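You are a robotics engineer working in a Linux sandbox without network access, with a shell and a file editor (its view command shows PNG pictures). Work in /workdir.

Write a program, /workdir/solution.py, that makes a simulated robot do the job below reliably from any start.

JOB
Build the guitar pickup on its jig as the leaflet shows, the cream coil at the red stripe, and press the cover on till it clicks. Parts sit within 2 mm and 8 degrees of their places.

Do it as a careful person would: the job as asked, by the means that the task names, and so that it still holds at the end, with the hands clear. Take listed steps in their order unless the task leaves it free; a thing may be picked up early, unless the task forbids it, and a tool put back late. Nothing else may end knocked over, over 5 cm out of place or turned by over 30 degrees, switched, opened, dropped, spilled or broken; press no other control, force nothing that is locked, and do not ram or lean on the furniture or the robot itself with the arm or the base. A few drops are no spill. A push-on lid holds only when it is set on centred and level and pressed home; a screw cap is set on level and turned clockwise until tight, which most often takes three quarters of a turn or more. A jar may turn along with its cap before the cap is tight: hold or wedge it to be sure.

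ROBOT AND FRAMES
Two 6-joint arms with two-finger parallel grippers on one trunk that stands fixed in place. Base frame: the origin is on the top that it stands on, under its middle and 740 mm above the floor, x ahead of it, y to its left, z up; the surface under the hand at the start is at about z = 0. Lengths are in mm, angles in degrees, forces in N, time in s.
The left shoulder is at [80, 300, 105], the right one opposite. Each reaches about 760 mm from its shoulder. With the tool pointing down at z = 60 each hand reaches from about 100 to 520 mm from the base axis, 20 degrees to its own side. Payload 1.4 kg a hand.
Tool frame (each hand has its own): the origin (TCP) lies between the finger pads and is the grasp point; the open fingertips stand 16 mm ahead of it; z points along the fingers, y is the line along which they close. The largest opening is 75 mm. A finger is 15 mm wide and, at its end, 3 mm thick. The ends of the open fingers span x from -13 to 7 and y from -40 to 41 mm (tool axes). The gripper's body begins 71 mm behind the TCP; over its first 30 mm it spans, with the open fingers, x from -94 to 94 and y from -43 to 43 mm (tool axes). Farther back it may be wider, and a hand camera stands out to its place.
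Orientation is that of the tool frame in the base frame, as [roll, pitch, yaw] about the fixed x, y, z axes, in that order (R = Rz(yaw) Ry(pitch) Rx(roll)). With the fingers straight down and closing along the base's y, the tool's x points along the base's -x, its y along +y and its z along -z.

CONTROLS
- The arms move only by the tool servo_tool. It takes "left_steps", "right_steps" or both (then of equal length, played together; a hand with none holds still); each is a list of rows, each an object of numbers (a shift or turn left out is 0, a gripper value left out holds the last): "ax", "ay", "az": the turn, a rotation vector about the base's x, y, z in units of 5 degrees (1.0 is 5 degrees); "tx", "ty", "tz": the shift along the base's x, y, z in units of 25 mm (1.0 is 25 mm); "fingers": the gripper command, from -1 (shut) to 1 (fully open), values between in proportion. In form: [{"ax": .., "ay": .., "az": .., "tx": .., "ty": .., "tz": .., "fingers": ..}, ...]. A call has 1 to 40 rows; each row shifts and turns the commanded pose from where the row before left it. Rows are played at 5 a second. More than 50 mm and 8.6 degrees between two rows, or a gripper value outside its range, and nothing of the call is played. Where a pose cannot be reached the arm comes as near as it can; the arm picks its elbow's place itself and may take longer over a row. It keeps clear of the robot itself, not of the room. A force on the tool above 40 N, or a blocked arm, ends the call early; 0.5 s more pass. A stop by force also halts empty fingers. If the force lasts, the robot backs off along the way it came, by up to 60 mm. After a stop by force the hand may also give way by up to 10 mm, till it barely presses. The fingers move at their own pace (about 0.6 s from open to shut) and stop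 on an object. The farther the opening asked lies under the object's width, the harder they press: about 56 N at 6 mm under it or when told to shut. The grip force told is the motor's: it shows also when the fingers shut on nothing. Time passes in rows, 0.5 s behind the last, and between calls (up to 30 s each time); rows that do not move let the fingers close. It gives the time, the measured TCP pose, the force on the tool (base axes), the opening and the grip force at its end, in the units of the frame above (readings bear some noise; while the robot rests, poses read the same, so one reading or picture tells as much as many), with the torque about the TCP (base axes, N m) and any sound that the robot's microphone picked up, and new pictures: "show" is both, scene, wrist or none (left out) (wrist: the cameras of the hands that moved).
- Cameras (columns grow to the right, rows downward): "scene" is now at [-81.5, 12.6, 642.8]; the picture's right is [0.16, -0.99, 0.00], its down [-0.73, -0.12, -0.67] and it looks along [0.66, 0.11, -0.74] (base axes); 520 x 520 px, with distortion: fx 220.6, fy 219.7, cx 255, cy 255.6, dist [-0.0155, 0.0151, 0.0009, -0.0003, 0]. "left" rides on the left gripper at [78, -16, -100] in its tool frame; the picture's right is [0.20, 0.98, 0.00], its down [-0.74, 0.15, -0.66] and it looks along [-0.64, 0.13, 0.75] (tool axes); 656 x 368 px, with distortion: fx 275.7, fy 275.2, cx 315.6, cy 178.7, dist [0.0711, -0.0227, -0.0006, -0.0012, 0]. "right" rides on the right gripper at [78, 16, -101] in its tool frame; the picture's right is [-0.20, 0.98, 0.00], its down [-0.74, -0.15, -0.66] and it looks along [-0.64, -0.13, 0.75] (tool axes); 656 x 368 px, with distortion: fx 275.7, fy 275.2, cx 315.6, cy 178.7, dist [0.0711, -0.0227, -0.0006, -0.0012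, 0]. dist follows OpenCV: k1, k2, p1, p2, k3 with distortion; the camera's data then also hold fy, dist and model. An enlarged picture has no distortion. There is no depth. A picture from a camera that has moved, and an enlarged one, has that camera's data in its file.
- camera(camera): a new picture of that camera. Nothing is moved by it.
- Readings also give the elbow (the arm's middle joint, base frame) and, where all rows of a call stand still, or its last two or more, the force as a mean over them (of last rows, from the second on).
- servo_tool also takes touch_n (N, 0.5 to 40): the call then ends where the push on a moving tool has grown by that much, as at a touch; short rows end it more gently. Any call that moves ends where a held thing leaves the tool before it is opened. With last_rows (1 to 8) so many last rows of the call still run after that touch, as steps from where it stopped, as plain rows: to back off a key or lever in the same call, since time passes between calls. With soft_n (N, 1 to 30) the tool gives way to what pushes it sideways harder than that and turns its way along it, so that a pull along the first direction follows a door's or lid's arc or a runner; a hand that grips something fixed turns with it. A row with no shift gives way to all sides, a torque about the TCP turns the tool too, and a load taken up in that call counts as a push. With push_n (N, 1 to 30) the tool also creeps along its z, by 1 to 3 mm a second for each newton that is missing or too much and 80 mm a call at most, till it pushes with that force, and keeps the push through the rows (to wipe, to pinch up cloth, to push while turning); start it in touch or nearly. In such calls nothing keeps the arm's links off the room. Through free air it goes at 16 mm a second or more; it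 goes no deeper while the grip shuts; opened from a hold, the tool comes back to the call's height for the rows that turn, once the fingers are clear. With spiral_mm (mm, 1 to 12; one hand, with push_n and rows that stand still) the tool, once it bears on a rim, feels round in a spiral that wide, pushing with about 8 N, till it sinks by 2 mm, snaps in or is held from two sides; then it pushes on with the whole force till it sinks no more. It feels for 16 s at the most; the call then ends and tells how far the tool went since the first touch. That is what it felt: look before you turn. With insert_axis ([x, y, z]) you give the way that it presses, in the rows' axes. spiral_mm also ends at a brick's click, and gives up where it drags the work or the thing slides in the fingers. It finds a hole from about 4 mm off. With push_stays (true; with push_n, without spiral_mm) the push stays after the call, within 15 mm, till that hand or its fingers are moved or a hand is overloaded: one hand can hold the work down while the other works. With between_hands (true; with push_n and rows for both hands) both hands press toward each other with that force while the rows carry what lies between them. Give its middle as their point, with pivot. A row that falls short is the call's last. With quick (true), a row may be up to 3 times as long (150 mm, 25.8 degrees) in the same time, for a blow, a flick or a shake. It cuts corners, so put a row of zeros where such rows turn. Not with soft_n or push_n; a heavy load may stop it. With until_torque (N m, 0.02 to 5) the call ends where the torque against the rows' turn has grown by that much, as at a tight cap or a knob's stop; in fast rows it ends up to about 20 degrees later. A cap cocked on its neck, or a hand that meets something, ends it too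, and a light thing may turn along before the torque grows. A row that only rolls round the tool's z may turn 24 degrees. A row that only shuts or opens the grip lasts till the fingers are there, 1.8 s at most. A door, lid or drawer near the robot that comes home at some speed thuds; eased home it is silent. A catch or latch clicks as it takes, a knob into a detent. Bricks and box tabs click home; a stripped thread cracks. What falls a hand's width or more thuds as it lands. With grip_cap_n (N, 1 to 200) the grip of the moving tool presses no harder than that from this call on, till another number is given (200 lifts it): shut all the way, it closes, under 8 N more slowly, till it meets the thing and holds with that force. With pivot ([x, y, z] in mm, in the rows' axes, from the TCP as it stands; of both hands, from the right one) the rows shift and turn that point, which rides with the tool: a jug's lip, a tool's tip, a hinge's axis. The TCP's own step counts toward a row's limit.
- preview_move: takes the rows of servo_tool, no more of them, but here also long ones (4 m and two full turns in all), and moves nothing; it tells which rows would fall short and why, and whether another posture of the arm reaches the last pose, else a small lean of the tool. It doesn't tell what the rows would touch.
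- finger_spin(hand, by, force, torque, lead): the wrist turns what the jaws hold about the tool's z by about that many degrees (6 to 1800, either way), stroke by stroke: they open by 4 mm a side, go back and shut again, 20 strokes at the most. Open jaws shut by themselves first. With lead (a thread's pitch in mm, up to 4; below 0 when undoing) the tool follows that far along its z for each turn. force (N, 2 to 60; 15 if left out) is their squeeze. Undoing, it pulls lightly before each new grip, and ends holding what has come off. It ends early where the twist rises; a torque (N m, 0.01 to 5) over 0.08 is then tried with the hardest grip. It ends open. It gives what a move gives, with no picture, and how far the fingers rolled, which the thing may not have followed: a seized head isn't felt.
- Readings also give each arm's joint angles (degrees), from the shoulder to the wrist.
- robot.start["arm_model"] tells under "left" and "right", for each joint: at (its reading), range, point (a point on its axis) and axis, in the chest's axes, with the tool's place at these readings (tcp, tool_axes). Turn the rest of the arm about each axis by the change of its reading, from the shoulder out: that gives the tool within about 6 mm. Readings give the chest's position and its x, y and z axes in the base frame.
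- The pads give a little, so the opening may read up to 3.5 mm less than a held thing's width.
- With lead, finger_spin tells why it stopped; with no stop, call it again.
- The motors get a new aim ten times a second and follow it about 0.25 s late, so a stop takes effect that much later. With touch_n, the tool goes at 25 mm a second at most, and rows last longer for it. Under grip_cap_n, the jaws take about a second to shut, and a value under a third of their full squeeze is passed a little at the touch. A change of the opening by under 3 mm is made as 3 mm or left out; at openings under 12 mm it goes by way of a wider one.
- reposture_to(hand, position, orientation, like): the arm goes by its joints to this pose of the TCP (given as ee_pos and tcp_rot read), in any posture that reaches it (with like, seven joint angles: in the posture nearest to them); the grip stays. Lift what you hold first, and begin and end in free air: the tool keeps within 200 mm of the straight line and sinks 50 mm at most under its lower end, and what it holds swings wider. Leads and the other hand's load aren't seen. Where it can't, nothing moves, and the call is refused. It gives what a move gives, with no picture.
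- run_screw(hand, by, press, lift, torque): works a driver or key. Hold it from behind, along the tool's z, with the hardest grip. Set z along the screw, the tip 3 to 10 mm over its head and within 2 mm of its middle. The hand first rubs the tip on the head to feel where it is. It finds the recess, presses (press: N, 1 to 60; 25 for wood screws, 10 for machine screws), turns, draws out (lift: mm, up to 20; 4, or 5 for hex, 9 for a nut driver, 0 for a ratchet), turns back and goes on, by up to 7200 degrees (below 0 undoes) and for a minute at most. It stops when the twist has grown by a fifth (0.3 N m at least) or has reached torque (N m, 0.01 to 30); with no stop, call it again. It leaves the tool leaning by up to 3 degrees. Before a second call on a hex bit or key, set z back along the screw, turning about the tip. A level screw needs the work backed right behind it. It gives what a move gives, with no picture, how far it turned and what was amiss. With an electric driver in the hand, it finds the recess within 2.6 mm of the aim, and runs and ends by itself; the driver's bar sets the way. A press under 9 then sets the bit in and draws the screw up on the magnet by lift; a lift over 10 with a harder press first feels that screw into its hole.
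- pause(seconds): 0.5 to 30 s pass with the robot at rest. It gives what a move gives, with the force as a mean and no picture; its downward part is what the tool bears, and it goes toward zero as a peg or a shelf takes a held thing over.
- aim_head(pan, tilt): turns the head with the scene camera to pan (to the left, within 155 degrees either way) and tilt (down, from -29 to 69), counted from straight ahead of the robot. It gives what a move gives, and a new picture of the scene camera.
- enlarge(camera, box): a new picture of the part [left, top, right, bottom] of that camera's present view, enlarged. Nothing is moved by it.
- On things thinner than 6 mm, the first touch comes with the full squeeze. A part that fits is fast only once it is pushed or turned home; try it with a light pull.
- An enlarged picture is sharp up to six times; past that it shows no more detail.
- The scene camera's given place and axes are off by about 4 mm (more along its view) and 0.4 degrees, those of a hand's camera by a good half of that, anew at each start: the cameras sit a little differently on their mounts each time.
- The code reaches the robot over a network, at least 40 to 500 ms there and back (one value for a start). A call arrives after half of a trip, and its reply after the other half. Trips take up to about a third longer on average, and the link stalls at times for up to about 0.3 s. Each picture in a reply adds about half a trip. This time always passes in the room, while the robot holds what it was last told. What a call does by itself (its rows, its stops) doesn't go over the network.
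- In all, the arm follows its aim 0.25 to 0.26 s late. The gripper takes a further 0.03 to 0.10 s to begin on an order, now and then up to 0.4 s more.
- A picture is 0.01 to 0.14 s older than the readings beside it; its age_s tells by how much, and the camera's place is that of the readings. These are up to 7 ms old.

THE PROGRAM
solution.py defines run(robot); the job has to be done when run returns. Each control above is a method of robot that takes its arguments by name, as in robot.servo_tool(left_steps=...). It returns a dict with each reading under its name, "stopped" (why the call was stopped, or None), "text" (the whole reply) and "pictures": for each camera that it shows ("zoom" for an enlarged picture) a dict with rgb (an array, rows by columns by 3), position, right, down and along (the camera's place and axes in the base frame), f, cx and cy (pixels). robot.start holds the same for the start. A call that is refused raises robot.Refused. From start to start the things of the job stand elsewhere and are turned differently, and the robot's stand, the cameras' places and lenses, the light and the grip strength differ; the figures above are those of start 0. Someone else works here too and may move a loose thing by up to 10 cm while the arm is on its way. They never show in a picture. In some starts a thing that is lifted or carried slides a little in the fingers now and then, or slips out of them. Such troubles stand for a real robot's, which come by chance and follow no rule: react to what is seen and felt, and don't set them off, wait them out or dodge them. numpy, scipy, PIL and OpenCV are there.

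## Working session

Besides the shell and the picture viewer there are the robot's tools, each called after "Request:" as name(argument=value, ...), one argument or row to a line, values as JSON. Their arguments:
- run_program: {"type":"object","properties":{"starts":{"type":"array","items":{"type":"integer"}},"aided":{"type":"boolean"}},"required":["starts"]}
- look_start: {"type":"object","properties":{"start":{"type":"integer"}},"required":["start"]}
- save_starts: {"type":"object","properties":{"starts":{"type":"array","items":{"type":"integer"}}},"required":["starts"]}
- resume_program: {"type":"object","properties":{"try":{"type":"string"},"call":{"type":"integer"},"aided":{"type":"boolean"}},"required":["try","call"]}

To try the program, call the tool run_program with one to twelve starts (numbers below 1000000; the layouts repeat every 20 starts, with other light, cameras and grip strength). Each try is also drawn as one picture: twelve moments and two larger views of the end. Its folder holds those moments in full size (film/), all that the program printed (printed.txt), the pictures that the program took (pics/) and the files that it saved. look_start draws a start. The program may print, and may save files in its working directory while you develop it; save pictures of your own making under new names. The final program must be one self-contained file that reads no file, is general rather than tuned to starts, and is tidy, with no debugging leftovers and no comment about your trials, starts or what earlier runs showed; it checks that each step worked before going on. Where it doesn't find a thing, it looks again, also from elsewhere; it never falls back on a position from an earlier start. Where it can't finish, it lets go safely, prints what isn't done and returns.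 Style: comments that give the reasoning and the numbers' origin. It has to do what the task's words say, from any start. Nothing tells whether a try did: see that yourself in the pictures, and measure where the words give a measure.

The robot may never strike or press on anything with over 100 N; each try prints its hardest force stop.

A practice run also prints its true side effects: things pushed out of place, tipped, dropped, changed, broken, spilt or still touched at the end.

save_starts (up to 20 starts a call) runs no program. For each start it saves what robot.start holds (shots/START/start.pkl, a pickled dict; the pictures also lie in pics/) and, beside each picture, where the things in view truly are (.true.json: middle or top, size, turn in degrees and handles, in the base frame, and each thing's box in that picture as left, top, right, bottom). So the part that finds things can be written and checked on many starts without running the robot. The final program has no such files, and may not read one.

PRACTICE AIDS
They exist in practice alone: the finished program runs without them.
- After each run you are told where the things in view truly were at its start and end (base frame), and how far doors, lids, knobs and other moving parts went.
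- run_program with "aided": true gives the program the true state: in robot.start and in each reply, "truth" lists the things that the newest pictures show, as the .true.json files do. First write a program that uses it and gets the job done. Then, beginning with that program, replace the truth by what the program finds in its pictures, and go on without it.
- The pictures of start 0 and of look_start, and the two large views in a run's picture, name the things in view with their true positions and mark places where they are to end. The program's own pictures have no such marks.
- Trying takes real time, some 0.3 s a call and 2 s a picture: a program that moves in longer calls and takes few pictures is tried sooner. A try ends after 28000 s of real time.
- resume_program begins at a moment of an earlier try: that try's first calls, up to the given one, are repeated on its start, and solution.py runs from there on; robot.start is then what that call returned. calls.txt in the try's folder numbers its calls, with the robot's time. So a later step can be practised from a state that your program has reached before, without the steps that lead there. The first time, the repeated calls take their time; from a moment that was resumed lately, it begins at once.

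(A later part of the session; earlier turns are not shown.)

```bash
cd /workdir; cat dev/src/e_things.py dev/src/f_plan.py
```

```text
# ---------------------------------------------------------------- kinds of things

HALF_TURNS = [at(), at(yaw=180)]
FLIP = pose(turn([180, 0, 0]))
ANY_SIDE_UP = HALF_TURNS + [T @ FLIP for T in HALF_TURNS]
UPRIGHT, SIDEWAYS, OVERTURNED = [(0, 0, 0)], [(90, 0, 0), (-90, 0, 0)], [(180, 0, 0)]
PROPPED = [(17, 0, 0), (-17, 0, 0), (0, 17, 0), (0, -17, 0)]   # with one side or end on a board's edge


def rests(*groups, step=6, span=180):
    """For each group, the orientations of a thing that is tipped by one of its turns and then faces any way."""
    return [[turn(yaw * EZ) @ turn(face) for face in faces for yaw in range(0, span, step)] for faces in groups]


class Kind:
    """What is the same for all things of a kind.

    rests are the orientations that it is looked for in, and alike the turns that leave it looking the
    same. box is the part that the fingers may take (sizes, and the height of its top), grips are the
    axes that they may close along with a cost for each, and depths how far down they go, the best first."""

    def __init__(self, shape, rests, alike=(np.eye(4),), box=None, grips=(), depths=()):
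        self.shape, self.rests, self.alike, self.grips, self.depths = shape, rests, alike, grips, depths
        if box:
            self.half = np.array(box[:3]) / 2
            self.middle = (box[3] - self.half[2]) * EZ


def bar(length, width, height, depths):
    return Kind(Shape(1.0).block(length, width, -height / 2, height / 2), rests(UPRIGHT, SIDEWAYS[:1], PROPPED[2:]),
                ANY_SIDE_UP, (length, width, height, height / 2), ((1, 0), (0, 3), (2, 0.5)), depths)


JIG, COIL_BOARD, POLE_BOARD = (Kind(shape, rests(UPRIGHT, span=360))
                               for shape in (jig_shape(), coil_board_shape(), pole_board_shape()))
BASEPLATE = Kind(baseplate_shape(), rests(UPRIGHT, PROPPED, OVERTURNED), HALF_TURNS,
                 (68, 36, 6.8, 1.9), ((1, 0), (0, 4)), (9, 6.5, 4.5))
MAGNET = bar(58, 12.3, 5.85, (4.3, 3.2))
SPACER = bar(56, 4, 5.85, (3.2, 2.6))
BOBBIN = Kind(bobbin_shape(), rests(UPRIGHT, PROPPED, SIDEWAYS[:1]), ANY_SIDE_UP,
              (66.7, 17.3, 11.04, 5.52), ((0, 0), (1, 0.5), (2, 0.5)), (10.3, 8, 5))
COVER = Kind(cover_shape(), rests(UPRIGHT, PROPPED, SIDEWAYS + OVERTURNED), HALF_TURNS,
             (71, 39, 19.54, 9.77), ((1, 0), (2, 0.5), (0, 6)), (10, 6.5, 4))
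POLE = Kind(pole_shape(), [[np.eye(3)]] + rests(SIDEWAYS[:1], step=12) + rests([(27, 0, 0)], step=30, span=360),
            [at(yaw=yaw) @ T for yaw in range(0, 360, 15) for T in (at(), FLIP)],
            (4.76, 4.76, 18, 9), ((1, 0), (2, 2)), (6, 8, 4.2))


class Thing(Body):
    """A thing on the table. cov is how well its pose is known, sure how certainly it is there at all, and
    checked whether a hand's camera has seen it. A steady one serves as a landmark."""

    def __init__(self, kind, T, steady=False):
        super().__init__(T, kind.shape)
        self.kind, self.steady, self.colour, self.sure, self.checked = kind, steady, None, 1.0, False
        self.cov, self.share = spread(2.5, 0.7, 3, 0.4), 0.0


class Seat:
    """Where a part belongs: at link on its parent.

    The part waits hover mm over its seat, clear of its neighbours, till its way down is true within
    play mm at the height aim, where it first has to fit. Below the height caught it is sure to have
    entered. drops are the heights over the seat at which it may be let go, each with a cost."""

    def __init__(self, name, kind, colour, parent, link, hover=0, aim=0, play=0, caught=0, drops=((0, 0),)):
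        self.name, self.kind, self.colour, self.parent, self.link = name, kind, colour, parent, link
        self.hover, self.aim, self.play, self.caught, self.drops = hover, aim, play, caught, drops
        self.part, self.tries = None, 0

    @property
    def T(self):
        return self.parent.part.T @ self.link

    def goals(self):
        return [(raised(self.T, drop), cost) for drop, cost in self.drops]

    def error(self, part):
        """How far the part is from sitting here: (mm, degrees)."""
        poses = [part.T @ T for T in part.kind.alike]
        tilt = min(angle(T[:3, 2], self.T[:3, 2]) if part.kind is POLE else norm(offset(T, self.T)[3:]) for T in poses)
        return norm(part.p - self.T[:3, 3]), tilt

    def holds(self, part):
        """The task allows 2 mm and 8 degrees; the rest is left for the error of the measurement."""
        return np.all(np.less(self.error(part), (1.4, 5)))


def leaflet(jig):
    """The seats in the leaflet's order. Each play is about half of what the lead-ins catch."""
    root = Seat("jig", JIG, None, None, at())
    root.part = jig
    # The plate rests on the jig's block; its legs meet the block 9.6 mm above that, its ears the pins at 5.7.
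    plate = Seat("baseplate", BASEPLATE, None, root, at(z=33.2), 13, 5.5, 0.65, 3.5)
    # The bars pass the brass pins (10.75 mm high) and are caught by studs (2.1 mm high).
    seats = [plate, Seat("magnet", MAGNET, None, plate, at(z=2.93), 13, 1.5, 0.6, 1.4)]
    # Only the studs' side of a spacer's slot (12.25 to 16.85) has a lead-in, so the aim leans that way.
    seats += [Seat("spacer", SPACER, None, plate, at(y=14.25 * k, z=2.93), 13, 1.7, 0.45, 1.4) for k in SIGNS]
    # The pins' points stand 4.9 mm over the bars that the coils lie on. The way down bends toward the
    # robot, so the near coil goes first.
    coils = {colour: Seat(colour + " coil", BOBBIN, colour, plate, at(y=y, z=11.4), 14, 4, 0.5, 3.0)
             for colour, y in (("cream", -9), ("black", 9))}
    seats += coils.values()
    # A pole stands on the plate, 16.9 mm under the mouth of its hole; once it is in, it slides down.
    for metal, coil in (("silver", "cream"), ("gold", "black")):
        seats += [Seat(metal + " pole", POLE, metal, coils[coil], at(x=x, z=-2.4), 21, 16.0, 0.38, 15.9,
                       ((12, 0), (13.7, 1.5))) for x in HOLES]
    # The cover's rim comes to lie on the coils; its foot passes them from 18.7 mm up, the plate's rim from 3.7.
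    return seats + [Seat("cover", COVER, None, plate, at(z=8.8), 23, 17, 0.45, 5.0)]
# ---------------------------------------------------------------- choosing a grip

def finger_points(side):
    """Points round one finger, closer together toward its tip."""
    out = []
    for back in (0, 2, 4.5, 7, 10, 14, 19, 27, 36, 60, 87):
        width, thick = 11 + 0.92 * min(back, 36.5), np.interp(back, (0, 27.3, 36.5, 87), (3.2, 8.15, 11.7, 28))
        for x in FINGER_EDGE - np.linspace(0, width, int(width / (2.2 + back / 12)) + 2):
            out += [(x, side * y, TIP - back) for y in (0.4, thick)]
    return np.array(out)


FINGER_POINTS = [finger_points(side) for side in SIGNS]
# The gripper's body as the manual gives it, the wrist behind it, and the camera's box on either side.
BULK = np.array([(x, y, -71.0) for x in np.linspace(-94, 8, 9) for y in np.linspace(-48, 48, 9)]
                + [(x, y, z) for x in (-94, -44, 8) for y in (-48, 0, 48) for z in (-101, -160, -240)]
                + [(x, y, z) for x in (62, 78, 94) for y in np.linspace(-30, 30, 6) for z in (-85, -115)])
TIPS = at(z=TIP)


def hand_points(opening):
    """Points on the hand, and how much room each needs beyond the fingertips' own: errors of 1.5 degrees
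    grow with the distance from the tips, and the bulk's points lie far apart."""
    X = np.concatenate([P + side * opening / 2 * EY for side, P in zip(SIGNS, FINGER_POINTS)] + [BULK])
    need = 0.026 * norm(X * [1, 0, 1] - TIP * EZ)
    need[-len(BULK):] += 4
    return X, need


def clearance(X, bodies):
    """Distance of points from the table and the bodies."""
    return np.min([X[:, 2]] + [body.gap(X) for body in bodies], axis=0)


def pose_cost(arm, T, opening, bodies, lenience=0.0):
    """What it costs to come down to this pose of the tool, or None where that can't be done."""
    X, need = hand_points(opening)
    need -= lenience
    if (clearance(carry(T, X), bodies) - need).min() < 0:
        return None
    q = arm.posture(T)
    if q is None or q[ELBOW] < 14:
        return None
    # The way in is checked from 1.5 mm up, so that the surface under the tips doesn't count as tight.
    v = arm.rise(q, TIPS)
    room = min((clearance(carry(arm.chain(q + h * v)[0], X), bodies) - need).min() for h in (1.5, 8, 18))
    if room < 0.5:
        return None
    to_limits = np.minimum(q - arm.limits[:, 0], arm.limits[:, 1] - q)
    # A stretched arm has the most friction, and the wrist has to follow the shoulder near the base.
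    return (2 * max(0, 1.9 - room) + 0.25 * np.maximum(0, 12 - to_limits).sum()
            + 0.05 * max(0, 50 - q[ELBOW]) + 0.004 * abs(q[ROLL]))


class Grip:
    """A way to take a part: the tool's pose on it (link), its width there, and the opening on the way."""

    def __init__(self, link, width, opening, cost):
        self.link, self.width, self.opening, self.cost = link, width, opening, cost
        self.arm = None

    def settled(self, part, link):
        """The part's pose in the tool, once the closing pads have centred it and turned it to lie flat."""
        R, middle = link[:3, :3], carry(link, part.kind.middle)
        if part.kind is POLE:
            R = turn(np.degrees(cross(R[:, 2], unit(R[:, 2] * [1, 0, 1])))) @ R
        elif self.width < 60:   # a coil's round ends leave it as it is
            R = turn(np.degrees(cross(R @ self.link[:3, 1], EY))) @ R
        return pose(R, middle * [1, 0, 1] - R @ part.kind.middle)


LEANS = (0, 8, -8, 16, -16, 24, -24, 30, -30, 35, -35, 40)


def grips_of(part):
    """The ways to take the part as it lies, the handiest first."""
    kind, out = part.kind, []
    R = part.T[:3, :3]
    frames = [R]
    if kind is POLE:
        across = unit(cross(R[:, 2], EZ)) if abs(R[2, 2]) < 0.999 else EY
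        R = np.c_[cross(across, R[:, 2]), across, R[:, 2]]
        frames = [R @ turn(yaw * EZ) for yaw in range(0, 180, 15)] if abs(R[2, 2]) > 0.7 else [R]
    middle = carry(part.T, kind.middle)
    for R, (axis, axis_cost), side in itertools.product(frames, kind.grips, SIGNS):
        top = int(np.abs(R[2]).argmax())
        if axis == top or abs(R[2, axis]) > 0.55:
            continue
        up, y = R[:, top] * np.sign(R[2, top]), side * R[:, axis]
        x = cross(y, -up)
        width, height, length = 2 * kind.half[[axis, top, 3 - axis - top]]
        depths = [d for d in kind.depths if d < height + 5 * (kind is BASEPLATE)]
        # Along a part that is short the tips may stand off its middle a little, along a long one more.
        shifts = (0, 3, -3) if length < 17.5 else (0, 3, -3, 6, -6) if length < 30 else (0, 10, -10)
        best = -2 if length < 5 else 0   # a standing pole shows best from near the fingers' straight edge
        for lean, (k, depth), shift, spare in itertools.product(LEANS, enumerate(depths), shifts, (3.5, 2)):
            tool = np.c_[x, y, -up] @ turn([0, -lean, 0])
            # With a lean, one corner of the tip is the lowest: that goes to the depth, nearer the middle.
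            corner = FINGER_EDGE * np.clip(lean / 16, -1, 1)
            low = middle + up * (height / 2 - depth) + x * (shift + 0.5 * corner + best * (not shift))
            p = low - tool @ [corner, 0, TIP] + up * (FINGER_EDGE - abs(corner)) * abs(np.sin(np.radians(lean)))
            cost = axis_cost + abs(lean) / 16 + 0.7 * k + abs(shift) / 3 + (3.5 - spare) / 2
            out.append(Grip(inv(part.T) @ pose(tool, p), width, min(OPEN, width + 2 * spare), cost))
    return sorted(out, key=lambda grip: grip.cost)


def best_place(arm, kind, link, width, goals, bodies, enough=0.3):
    """(cost, goal, the goal's like pose) of the best way to set down a part that the tool holds at link."""
    best = None
    for goal, extra in goals:
        if best and best[0] <= extra + enough:
            break
        for alike in kind.alike:
            T = goal @ alike @ link
            if T[2, 2] < -0.45:
                cost = pose_cost(arm, T, width + 3, bodies)
                if cost is not None:
                    cost += extra + angle(T[:3, 2], -EZ) / 30
                    if best is None or cost < best[0]:
                        best = cost, goal, alike
    return best


def plan(arms, part, goals, bodies):
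    """The best grip with which some arm takes the part and sets it down at one of the goals, or None.

    goals are (pose, cost), the cheapest first."""
    best, least, good = None, np.inf, 0
    others = [body for body in bodies if body is not part]
    arms = [arm for arm in arms if norm((part.p - arm.points[BASE])[:2]) < 620]
    for grip in grips_of(part):
        if grip.cost > least or good >= 10:
            break
        if not any((goal @ alike @ grip.link)[2, 2] < -0.45 for goal, _ in goals for alike in part.kind.alike[:4]):
            continue
        for arm in arms:
            cost = pose_cost(arm, part.T @ grip.link, grip.opening, others + [part])
            if cost is not None and grip.cost + cost < least:
                place = best_place(arm, part.kind, grip.link, grip.width, goals, others)
                if place:
                    good += 1
                    if grip.cost + cost + place[0] < least:
                        best, least, grip.arm = grip, grip.cost + cost + place[0], arm
    return best
```

```bash
cd /workdir; cat dev/src/g_find.py dev/src/h_table.py
```

```text
# ---------------------------------------------------------------- finding things

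NEAR_CORNER, FAR_CORNER = np.array([60, -560]), np.array([540, 560])   # the table before both hands


def tiles_of(view):
    """Overlapping boxes, a sixth of the view wide, that cover the table."""
    X = np.array([(x, y, 0) for x, y in itertools.product(*np.linspace(NEAR_CORNER, FAR_CORNER, 40).T)])
    uv, w = view.pixel(X).clip(0, view.size), int(view.size[0] / 6) + 1

    def starts(values):
        return np.linspace(values.min(), values.max() - w, int(np.ceil((np.ptp(values) - 6) / (w - 6)))).astype(int).tolist()

    return [[left, top, left + w, top + w] for top in starts(uv[:, 1])
            for left in starts(uv[np.abs(uv[:, 1] - top - w / 2) < w / 2 + 1, 0])]


def overhead(views, scale=1.75):
    """Pictures taken from one place, joined and redrawn as if the camera looked straight down on the
    table, at scale pixels to the millimetre: as many as the scene camera has when enlarged six times."""
    eye = views[0].p
    size = np.round((FAR_CORNER - NEAR_CORNER)[::-1] * scale).astype(int)
    f, c, R = scale * eye[2], (FAR_CORNER - eye[:2])[::-1] * scale, np.c_[-EY, -EX, -EZ]
    total = np.zeros((size[1], size[0], 4), np.float32)
    for view in views:
        H = matrix(view.f, view.c) @ view.T[:3, :3].T @ R @ np.linalg.inv(matrix(f, c))
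        # Each picture fades out toward its border, so that seams make no edges.
        u, v = (np.minimum(np.arange(n), np.arange(n)[::-1]).clip(0, 25).astype(np.float32) for n in view.size)
        weighted = np.dstack([view.rgb, np.ones_like(view.rgb[..., 0])]) * np.outer(v, u)[..., None]
        total += cv2.warpPerspective(weighted, H, tuple(size), flags=cv2.INTER_CUBIC | cv2.WARP_INVERSE_MAP)
    top = View(dict(rgb=(total[..., :3] / np.maximum(total[..., 3:], 1)).round().clip(0, 255), f=f, cx=c[0], cy=c[1],
                    position=eye, right=R[:, 0], down=R[:, 1], along=R[:, 2]))
    top.foreign = grown(total[..., 3] < 1, 4)
    return top


def matrix(f, c):
    return np.array([[f, 0, c[0]], [0, f, c[1]], [0, 0, 1]])


def grown(mask, by):
    return cv2.dilate(mask.astype(np.uint8), cv2.getStructuringElement(cv2.MORPH_ELLIPSE, (2 * int(by) + 1,) * 2))


def blobs(mask, least):
    """The pixels (column, row) of each connected part of the mask with more than least of them, largest first."""
    n, labels, stats, _ = cv2.connectedComponentsWithStats(mask.astype(np.uint8))
    area = stats[:, cv2.CC_STAT_AREA]
    return [np.argwhere(labels == k)[:, ::-1] for k in np.argsort(-area) if k and area[k] > least]


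class Relief:
    """How high the table is covered, in cells of 1 mm."""

    def __init__(self, bodies=()):
        self.heights = np.zeros(FAR_CORNER - NEAR_CORNER, np.float32)
        tops = [carry(body.T, corners) for body in bodies for _, _, corners in body.shape.solids]
        for X in sorted(tops, key=lambda X: X[:, 2].max()):
            self.cover(X, X[:, 2].max())
        # What stands right at a wall is not to count as standing on it.
        self.heights = cv2.erode(self.heights, np.ones((3, 3)))
        for board in (body for body in bodies if body.shape is POLE_BOARD.shape):
            for x, y in RACK_HOLES:
                self.cover(carry(board.T, circle(3.6, 0, x, y)), BOARD_TOP)

    def cover(self, X, height):
        outline = cv2.convexHull(np.round((X[:, :2] - NEAR_CORNER)[:, ::-1]).astype(np.int32))
        cv2.fillConvexPoly(self.heights, outline, float(height))

    def over(self, X):
        """The points' heights over what lies under them."""
        cell = np.round(X[..., :2] - NEAR_CORNER).astype(int).clip(0, np.array(self.heights.shape) - 1)
        return X[..., 2] - self.heights[cell[..., 0], cell[..., 1]]

    gap = over

    def landings(self, body, eye):
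        """The poses along the line of sight at which the body rests on something, the highest first."""
        X = body.skin()
        way = (eye - body.p) / (eye - body.p)[2]
        lifts = np.arange(56, -0.1, -0.5) - X[:, 2].min()
        gaps = self.over(X + lifts[:, None, None] * way).min(1)
        runs = itertools.groupby(range(len(gaps)), lambda k: abs(gaps[k]) < 0.8)
        best = [min(run, key=lambda k: abs(gaps[k])) for close, run in runs if close]
        return [nudged(body.T, np.r_[(lifts[k] - gaps[k]) * way, 0, 0, 0]) for k in best]

    def bears(self, body):
        """Whether the body's middle lies over or between the places where it touches something; a tilted
        body needs a prop as well."""
        X = body.skin()
        slack = 0.6 + 0.06 * body.shape.radius   # what an error of 3.5 degrees makes
        touching = np.min([self.over(X + d) for d in circle(2.5, 0, n=6)], axis=0) < slack
        if not touching.any() or not lies_flat(body.T) and np.ptp(X[touching, 2]) < slack + 1:
            return False
        hull = cv2.convexHull(X[touching, :2].astype(np.float32))
        return cv2.pointPolygonTest(hull, tuple(body.p[:2].tolist()), True) > -slack / 2


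CHANCE = 0.3   # how well a model's edges are confirmed in clutter where the thing is not


def unexplained(view, shrink, known, blind=()):
    """The view's maps without the edges of the known things, and empty where no part can be."""
    maps = view.maps(shrink, blind)
    known = [body for body in known if view.shows(body)]
    masks = np.zeros((8,) + maps.shape[1:], np.uint8)
    for body in known:
        E = body.shape.edges[seen_rows(view, body, [(other, 0.2) for other in known], 3000)]
        ends = [view.pixel(carry(body.T, E[:, :3] + k * body.shape.step / 2 * E[:, 3:6])) for k in SIGNS]
        for _, _, corners in body.shape.solids:
            hull = cv2.convexHull(view.pixel(carry(body.T, corners)).astype(np.float32))[:, 0]
            ends = np.r_[ends[0], hull], np.r_[ends[1], np.roll(hull, 1, 0)]
        way = way_of((ends[1] - ends[0])[:, ::-1] * [1, -1])
        lines = np.round((np.stack(ends, 1).clip(-9999, 9999) + 0.5) / shrink - 0.5).astype(np.int32)
        for k, mask in enumerate(masks):
            cv2.polylines(mask, lines[(way - k + 1) % 8 < 3], False, 1, int(np.clip(2 * view.scale(body.p) / shrink, 3, 7)))
    maps[:8] = np.where(masks, np.minimum(maps[:8], CHANCE), maps[:8])
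    maps[:, cv2.resize(view.foreign, maps.shape[:0:-1], interpolation=cv2.INTER_NEAREST) > 0] = 0
    return maps


def sightings(view, maps, shrink, shape, turns, cells, reach):
    """Rough poses with one of these turns, the best first, at which the maps show the shape within reach
    mm of the cells."""
    out, body = [], Body(np.eye(4), shape)
    for centre in cells:
        r = reach * view.scale(centre)
        scores = []
        for R in turns:
            body.T = pose(R, centre)
            X, which, weight = template(view, [body], (), 70, -r)
            scores.append(shift_scores(maps, view.pixel(X), which, weight, r, shrink))
        scores = np.array(scores)
        for score, u, v in peaks(scores.max(0), 60, 0.2):
            p = view.on_level(view.pixel(centre) + shrink * (np.array([u, v]) - scores.shape[1] // 2), centre[2])
            out.append((score, pose(turns[scores[:, v, u].argmax()], p)))
    kept = []
    for score, T in sorted(out, key=lambda sighting: -sighting[0]):
        # One thing makes many peaks: the best three stand for it.
        apart = norm(np.reshape([other[:3, 3] for other in kept], (-1, 3)) - T[:3, 3])
        if apart.min(initial=99) > 2.5 and (apart < 1.3 * shape.radius).sum() < 3:
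            kept.append(T)
    return kept


def lies_flat(T):
    return np.abs(T[2, :3]).max() > np.cos(np.radians(3))


def levelled(R):
    """R, tipped till the axis that is nearest to upright is quite so."""
    up = R[:, np.abs(R[2]).argmax()]
    up = up * np.sign(up[2])
    return turn(unit(cross(up, EZ)) * angle(up, EZ)) @ R


def judge(view, maps, shrink, thing, relief, screens):
    """Fits a roughly placed thing, lets it come to rest, and notes how sure (0 to 1) the sighting is."""
    flat = lies_flat(thing.T)
    cov = spread(2, 0.2 if flat else 8, 4, 0.3)
    Fit({thing: cov}, [(view, thing, ())], (5, 4, 3, 2.5) if flat else (7, 6, 5, 4, 3, 2.5))
    whole, best = template(view, [thing], (), 200)[2].sum(), (0.0, thing.T)
    for thing.T in relief.landings(thing, view.p):
        fit = Fit({thing: cov}, [(view, thing, screens)], (3, 2.5, 2))
        X, which, weight = template(view, [thing], screens, 200)
        # Any straight edge confirms one side of a thing, so the weaker side counts twice.
        left = (X - thing.p) @ cross(thing.T[:3, thing.kind.half.argmax()], thing.p - view.p) > 0
        sides = [shift_scores(maps, view.pixel(X[side]), which[side], weight[side], 0, shrink).item() for side in (left, ~left)]
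        fresh = (sum(sides) + min(sides)) / 3
        # What is hidden tells little either way. Lying poles and tilted things are rarer, and have
        # more ways to fit by chance.
        sure = CHANCE + ((fit.share[thing] + 2 * fresh) / 3 - CHANCE) * (weight.sum() / (whole + 1e-6)) ** 0.5
        sure -= 0.2 * (not relief.bears(thing))
        sure -= 0.03 * (not flat) if thing.kind is not POLE else 0.09 if not flat else 0.05 * (abs(thing.T[2, 2]) < 0.5)
        log('     ', thing.p, thing.T[2, :3], '%.2f %.2f %.2f' % (fit.share[thing], fresh, weight.sum() / (whole + 1e-6)), relief.bears(thing), '%.2f' % sure) if os.environ.get('V') else 0  #D
        best = max(best, (sure, thing.T), key=lambda b: b[0])
    thing.sure, thing.T = best
    thing.cov = spread(2.5, 0.7, 3, 0.4) if flat else spread(3, 5, 4, 2)
    thing.colour = colour_of(view, thing, screens)


def colour_of(view, thing, screens):
    """A cream coil is about as bright as the brightest things in a picture, a black one a fifth of that.
    Gold has a yellowness over 1 but for its highlights; silver has 0.5 at most, where it mirrors wood."""
    if thing.kind is BOBBIN:
        X = carry(thing.T, stadium(60, 11.5, 5.6 * np.sign((view.p - thing.p) @ thing.T[:3, 2])))
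        value = np.median(view.colours(view.pixel(X)).mean(1)) / np.percentile(view.image[::8, ::8].mean(2), 92)
        thing.value = value  #D
        return "cream" if value > 0.5 else "black"
    if thing.kind is POLE:
        up = thing.T[2, 2]
        X = circle(1.0, 9 * np.sign(up), n=8) if abs(up) > 0.7 else np.vstack([circle(1.4, z, n=6) for z in range(-7, 8)])
        X = carry(thing.T, X)
        shown = ~hidden(view, X, [screen for screen in screens if screen[0] is not thing])
        value = np.percentile(tints(view.colours(view.pixel(X[shown] if shown.any() else X)))[1], 70)
        thing.value = value  #D
        return "gold" if value > 0.66 else "silver"
    return None


LIKELY, DOUBTFUL = 0.45, 0.35   # how sure a sighting is that counts as a thing, or is worth a closer look


def detect(view, kind, cells, reach, known, most, clutter, blind=(), expected=()):
    """Up to most things of that kind near the cells, the surest first. The expected poses are tried first."""
    shrink = max(1, round(np.median([view.scale(c) for c in cells]) * (0.55 if kind is POLE else 1.1)))
    maps, relief = unexplained(view, shrink, known, blind), Relief(known)
    screens = [(body, 0.2) for body in list(known) + list(blind) if view.shows(body)]
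    found = []

    def weigh(poses):
        for thing in (Thing(kind, T) for T in poses):
            judge(view, maps, shrink, thing, relief, screens)
            # A plug's pin looks like a pole, but has its plug at one end.
            ends = carry(thing.T, np.outer(np.linspace(-16, 16, 9), EZ)) * [1, 1, 0]
            if thing.sure > DOUBTFUL and (kind is not POLE or clutter.over(ends).min() >= 0):
                found.append(thing)

    weigh(expected)
    for turns in kind.rests if sum(thing.sure > 0.6 for thing in found) < most else ():
        weigh(sightings(view, maps, shrink, kind.shape, turns, cells, reach)[:3 * most + 3])
    out, taken = [], view.cover((), 2)
    for thing in sorted(found, key=lambda thing: -thing.sure):
        mask = view.cover([thing], 2)
        if len(out) < most and (mask & taken).sum() < 0.2 * mask.sum():
            out.append(thing)
            taken |= grown(mask, 1)
    return out


def find_fixtures(top, before, seated):
    """The jig and the two boards, or None. They lie flat on the table, which also sets the camera's height
    and tilt. Where they were before is tried first."""
    maps, out, screens = top.maps(5), [], [(part, 0.2) for part in seated]
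    cells = [np.array([300, y, 0.0]) for y in (-345, -115, 115, 345)]

    def fits(thing):
        return agreement(top, [thing], screens, seek(top, thing, spread(5, 0.01, 4, 0.01), [thing], screens)) > 0.5

    for k, kind in enumerate((JIG, POLE_BOARD, COIL_BOARD)):
        thing = Thing(kind, before[k].T if before else at(), steady=True)
        if not (before and fits(thing)):
            thing.T = (sightings(top, maps, 5, kind.shape, kind.rests[0], cells, 150) + [at()])[0]
            if not fits(thing):
                return None
        out.append(thing)
        maps[:, top.cover([thing], 5) > 0] = 0
    free = {thing: spread(3, 0.01, 2, 0.01) for thing in out} | {top: spread(0.01, 0.4, 0.01, 5)}
    fit = Fit(free, [(top, thing, screens) for thing in out], (4, 3, 2.5, 2, 2))
    log('fixtures', shares(fit), offset(top.T, top.told))  #D
    return out


def find_leaflet(view):
    """The leaflet as a slab: the brightest large patch, whose lower edge stands on the table."""
    light = view.image.min(2)
    X = view.on_level(np.moveaxis(np.indices(light.shape)[::-1], 0, -1), 0)
    ahead = (X[..., 0] > 300) & (np.abs(X[..., 1]) < 0.5 * X[..., 0] + 250) & (X[..., 0] < 1400)
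    for uv in blobs(ahead & (light > 0.8 * np.percentile(light[ahead], 93)), 2000)[:1]:
        hull = view.on_level(cv2.convexHull(uv.astype(np.int32))[:, 0], 0)
        a, b = (hull[(hull[:, 0] + k * hull[:, 1] / 2).argmin()] for k in SIGNS)
        # It is 420 by 297 mm and leans back by 25 degrees; a little less is on the safe side.
        foot, head = (rect(60, norm(b - a) + 8, z, x=27 + 0.42 * z) for z in (0, 280))
        return [Body(at(*(a + b) / 2, np.degrees(np.arctan2(*(b - a)[[1, 0]])) - 90), Shape(9).body(foot, head, weight=0))]
    return []


def find_clutter(top, fixtures):
    """The leads (9 mm high) and the tray (26 mm): long patches of strong red, blue or yellow."""
    a, b = tints(top.image)
    relief, scale = Relief(), top.scale(np.zeros(3))
    mask = np.zeros(a.shape, np.float32)
    free = (top.foreign | grown(top.cover(fixtures), 3)) == 0
    # Gold and copper are yellow too, but no part is over 90 mm long.
    for colour, least in ((a - b > 0.7, 30), (b < -0.35, 30), ((b > 1.0) & (a < 0.5), 100)):
        colour &= free
        for uv in blobs(grown(colour, 4 * scale), 300 * scale ** 2):
            if max(cv2.minAreaRect(uv.astype(np.float32))[1]) > least * scale:
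                uv = uv[colour[uv[:, 1], uv[:, 0]]]
                mask[uv[:, 1], uv[:, 0]] = 26 if len(uv) > 3000 * scale ** 2 else 9
    top.foreign |= grown(mask > 0, 2.5 * scale)
    cells = np.moveaxis(np.indices(relief.heights.shape), 0, -1) + NEAR_CORNER
    relief.heights = top.colours(top.pixel(np.dstack([cells, relief.heights])), cv2.dilate(mask, np.ones((9, 9))))[..., 0]
    return relief


def robot_bases():
    """Each arm's foot plate and column, with room for its upper arm."""
    shape = Shape(9).block(80, 200, 0, 10, weight=0).body(circle(48, 0, n=10), circle(48, 135, n=10), weight=0)
    return [Body(at(60, 300 * side), shape) for side in SIGNS]


def upper_arms():
    return [Body(at(65, 318 * side), Shape(9).body(circle(40, 90, n=10), circle(40, 400, n=10), weight=0)) for side in SIGNS]


def cells_round(p, rings):
    """The middles of 100 mm squares on the table, in so many rings round that place."""
    steps = 100 * np.arange(-rings, rings + 1)
    cells = [np.array([p[0] + x, p[1] + y, 15]) for x in steps for y in steps]
    return [c for c in sorted(cells, key=lambda c: norm(c - p)) if np.all((c[:2] > NEAR_CORNER) & (c[:2] < FAR_CORNER))]
# ---------------------------------------------------------------- what is known of the table

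# The coil board's blocks hold the baseplate, the magnet and the spacers at these places on it.
HOLDERS = {BASEPLATE: [at(-40, 45, 28.8)], MAGNET: [at(45, 45, 23)], SPACER: [at(45, -5, 23), at(45, -50, 23)]}


class Table:
    """The fixtures, the seats, the loose parts, and the walls and the clutter that are not to be touched.
    empty has the sightings that a closer look has not confirmed."""

    def __init__(self):
        self.fixtures, self.seats, self.loose, self.walls, self.empty = [], [], [], [], []
        self.clutter = Relief()

    def seated(self):
        return [seat.part for seat in self.seats if seat.part]

    def things(self):
        return self.fixtures + self.seated() + [part for part in self.loose if part.sure > LIKELY]

    def resting(self, but=()):
        return [thing for thing in self.things() if thing.carrier is None and thing not in but]

    def bodies(self):
        """All that stands in a hand's way."""
        return self.resting() + self.walls + [self.clutter]

    def neighbours(self, part):
        """The loose parts within 12 mm of this one, the nearest first."""
        gaps = {other: other.gap(part.skin()).min() for other in self.loose if other is not part and other.sure > LIKELY}
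        return sorted((other for other in gaps if gaps[other] < 12), key=gaps.get)

    def strike(self, part):
        self.loose.remove(part)
        self.empty.append(part.p)

    def board_of(self, kind):
        return self.fixtures[1 if kind in (POLE, COVER) else 2]

    def map(self, wide, top, lacking=None):
        """Takes all anew from the scene camera's pictures. Parts are sought round their boards, and those of
        the lacking kind all over the table. Tells whether the jig and the boards were found."""
        found = find_fixtures(top, self.fixtures, self.seated())
        if found is None:
            return False
        if not self.fixtures:
            self.fixtures, self.seats = found, leaflet(found[0])
        for old, new in zip(self.fixtures, found):
            if norm(new.corners() - old.corners()).max() > 2:
                shift = new.T @ inv(old.T)
                log('FIXTURE MOVED', offset(new.T, old.T))  #D
                for thing in [old] + self.seated() * (old.kind is JIG):
                    thing.T = shift @ thing.T
        self.walls = find_leaflet(wide) + robot_bases()
        top.foreign |= grown(top.cover(self.walls + upper_arms()), 3)
        self.clutter = find_clutter(top, self.fixtures)
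        before, self.loose = self.loose, []
        for kind in (BASEPLATE, MAGNET, SPACER, BOBBIN, COVER, POLE):
            most = sum(seat.kind is kind and not seat.part for seat in self.seats)
            board = self.board_of(kind)
            expected = [board.T @ T for T in HOLDERS.get(kind, ())] or [part.T for part in before if part.kind is kind]
            cells = cells_round(np.array([300, 0, 15]), 5) if kind is lacking else cells_round(board.p, 1)
            if most:
                extra = 2 * (kind is POLE) + 2 * (kind is lacking)
                parts = detect(top, kind, cells, 55, self.resting(), most + extra, self.clutter, (), expected)
                for part in parts[:most] if kind is not POLE else ():
                    part.sure = max(part.sure, LIKELY + 0.01)   # a big part is in the way even if poorly seen
                self.loose += [part for part in parts if all(norm(part.p - p) > 4 for p in self.empty)]
        log('MAP', ' '.join('%s%s%.2f' % (nm(p)[:2], (p.colour or ' ')[0], p.sure) for p in self.loose))  #D
        snap(top, self.things()[3:], ())  #D
        return True

    def candidates(self, seat, least):
        """The loose parts that may be for this seat, the surest first."""
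        parts = [part for part in self.loose if part.kind is seat.kind and part.sure > least]
        # Only a close look tells the colour of a doubtful sighting.
        return sorted((part for part in parts if part.colour == seat.colour or least < LIKELY and not part.checked),
                      key=lambda part: -part.sure - part.checked - (part.colour == seat.colour))

    def revise(self, view, kind, place, reach, blind):
        """Searches a hand's picture for things of that kind round the place. Each one found takes over from
        the nearest one known; gives those that were found."""
        old = [part for part in self.loose if part.kind is kind and norm((part.p - place)[:2]) < reach + kind.shape.radius]
        seen = []
        for new in detect(view, kind, [place], reach, self.resting(old), 4 if kind is POLE else max(1, len(old)),
                          self.clutter, blind, [part.T for part in old]):
            if new.sure > LIKELY:
                near = [part for part in old if part not in seen and norm((part.p - new.p)[:2]) < 6 + kind.shape.radius]
                part = min(near, key=lambda part: norm(part.p - new.p)) if near else new
                # Of the poses that look the same, the one nearest to the old keeps a chosen grip valid.
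                part.T = min((new.T @ T for T in kind.alike), key=lambda T: norm(offset(T, part.T)[3:]))
                part.sure, part.colour, part.cov, part.checked = new.sure, new.colour, new.cov, True
                self.loose += [part] * (part is new)
                seen.append(part)
        return seen

    def spare_places(self, part):
        """Poses, with costs, on free and level ground near the jig in which the part lies more as its seat
        needs it. It may be let go tilted by 22 degrees, from where it drops flat."""
        heights = np.maximum(Relief(self.resting([part]) + self.walls).heights, self.clutter.heights)
        r, jig, spots = int(part.shape.radius + 20), self.fixtures[0], []
        grid = np.array(list(itertools.product(range(150, 400, 10), range(-330, 331, 10))))
        for p in grid[np.argsort(norm(grid - jig.p[:2] + [80, 0]))]:
            i, j = p - NEAR_CORNER
            ground = heights[i - r:i + r, j - r:j + r]
            if len(spots) < 3 and np.ptp(ground) < 0.5 and ground.max() < 14 and all(norm(p - s[:2]) > 60 for s in spots):
                spots.append(np.r_[p, ground.max()])
        present = levelled(part.T[:3, :3])
        faces = [(90, 0), (0, 2)] if part.kind is POLE else [(0, 0), (22, 2), (-22, 2), (90, 5), (-90, 5)]
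        turns = [(turn([0, 0, yaw_of(jig.T) + yaw]) @ turn([tip, 0, 0]), cost + abs(yaw) / 90)
                 for tip, cost in faces for yaw in (0, 45, -45, 90)] + [(present, 7)]
        return sorted(((pose(R, spot + (0.3 - (part.shape.corners @ R[2]).min()) * EZ), cost + 0.5 * k)
                       for k, spot in enumerate(spots) for R, cost in turns), key=lambda goal: goal[1])
```

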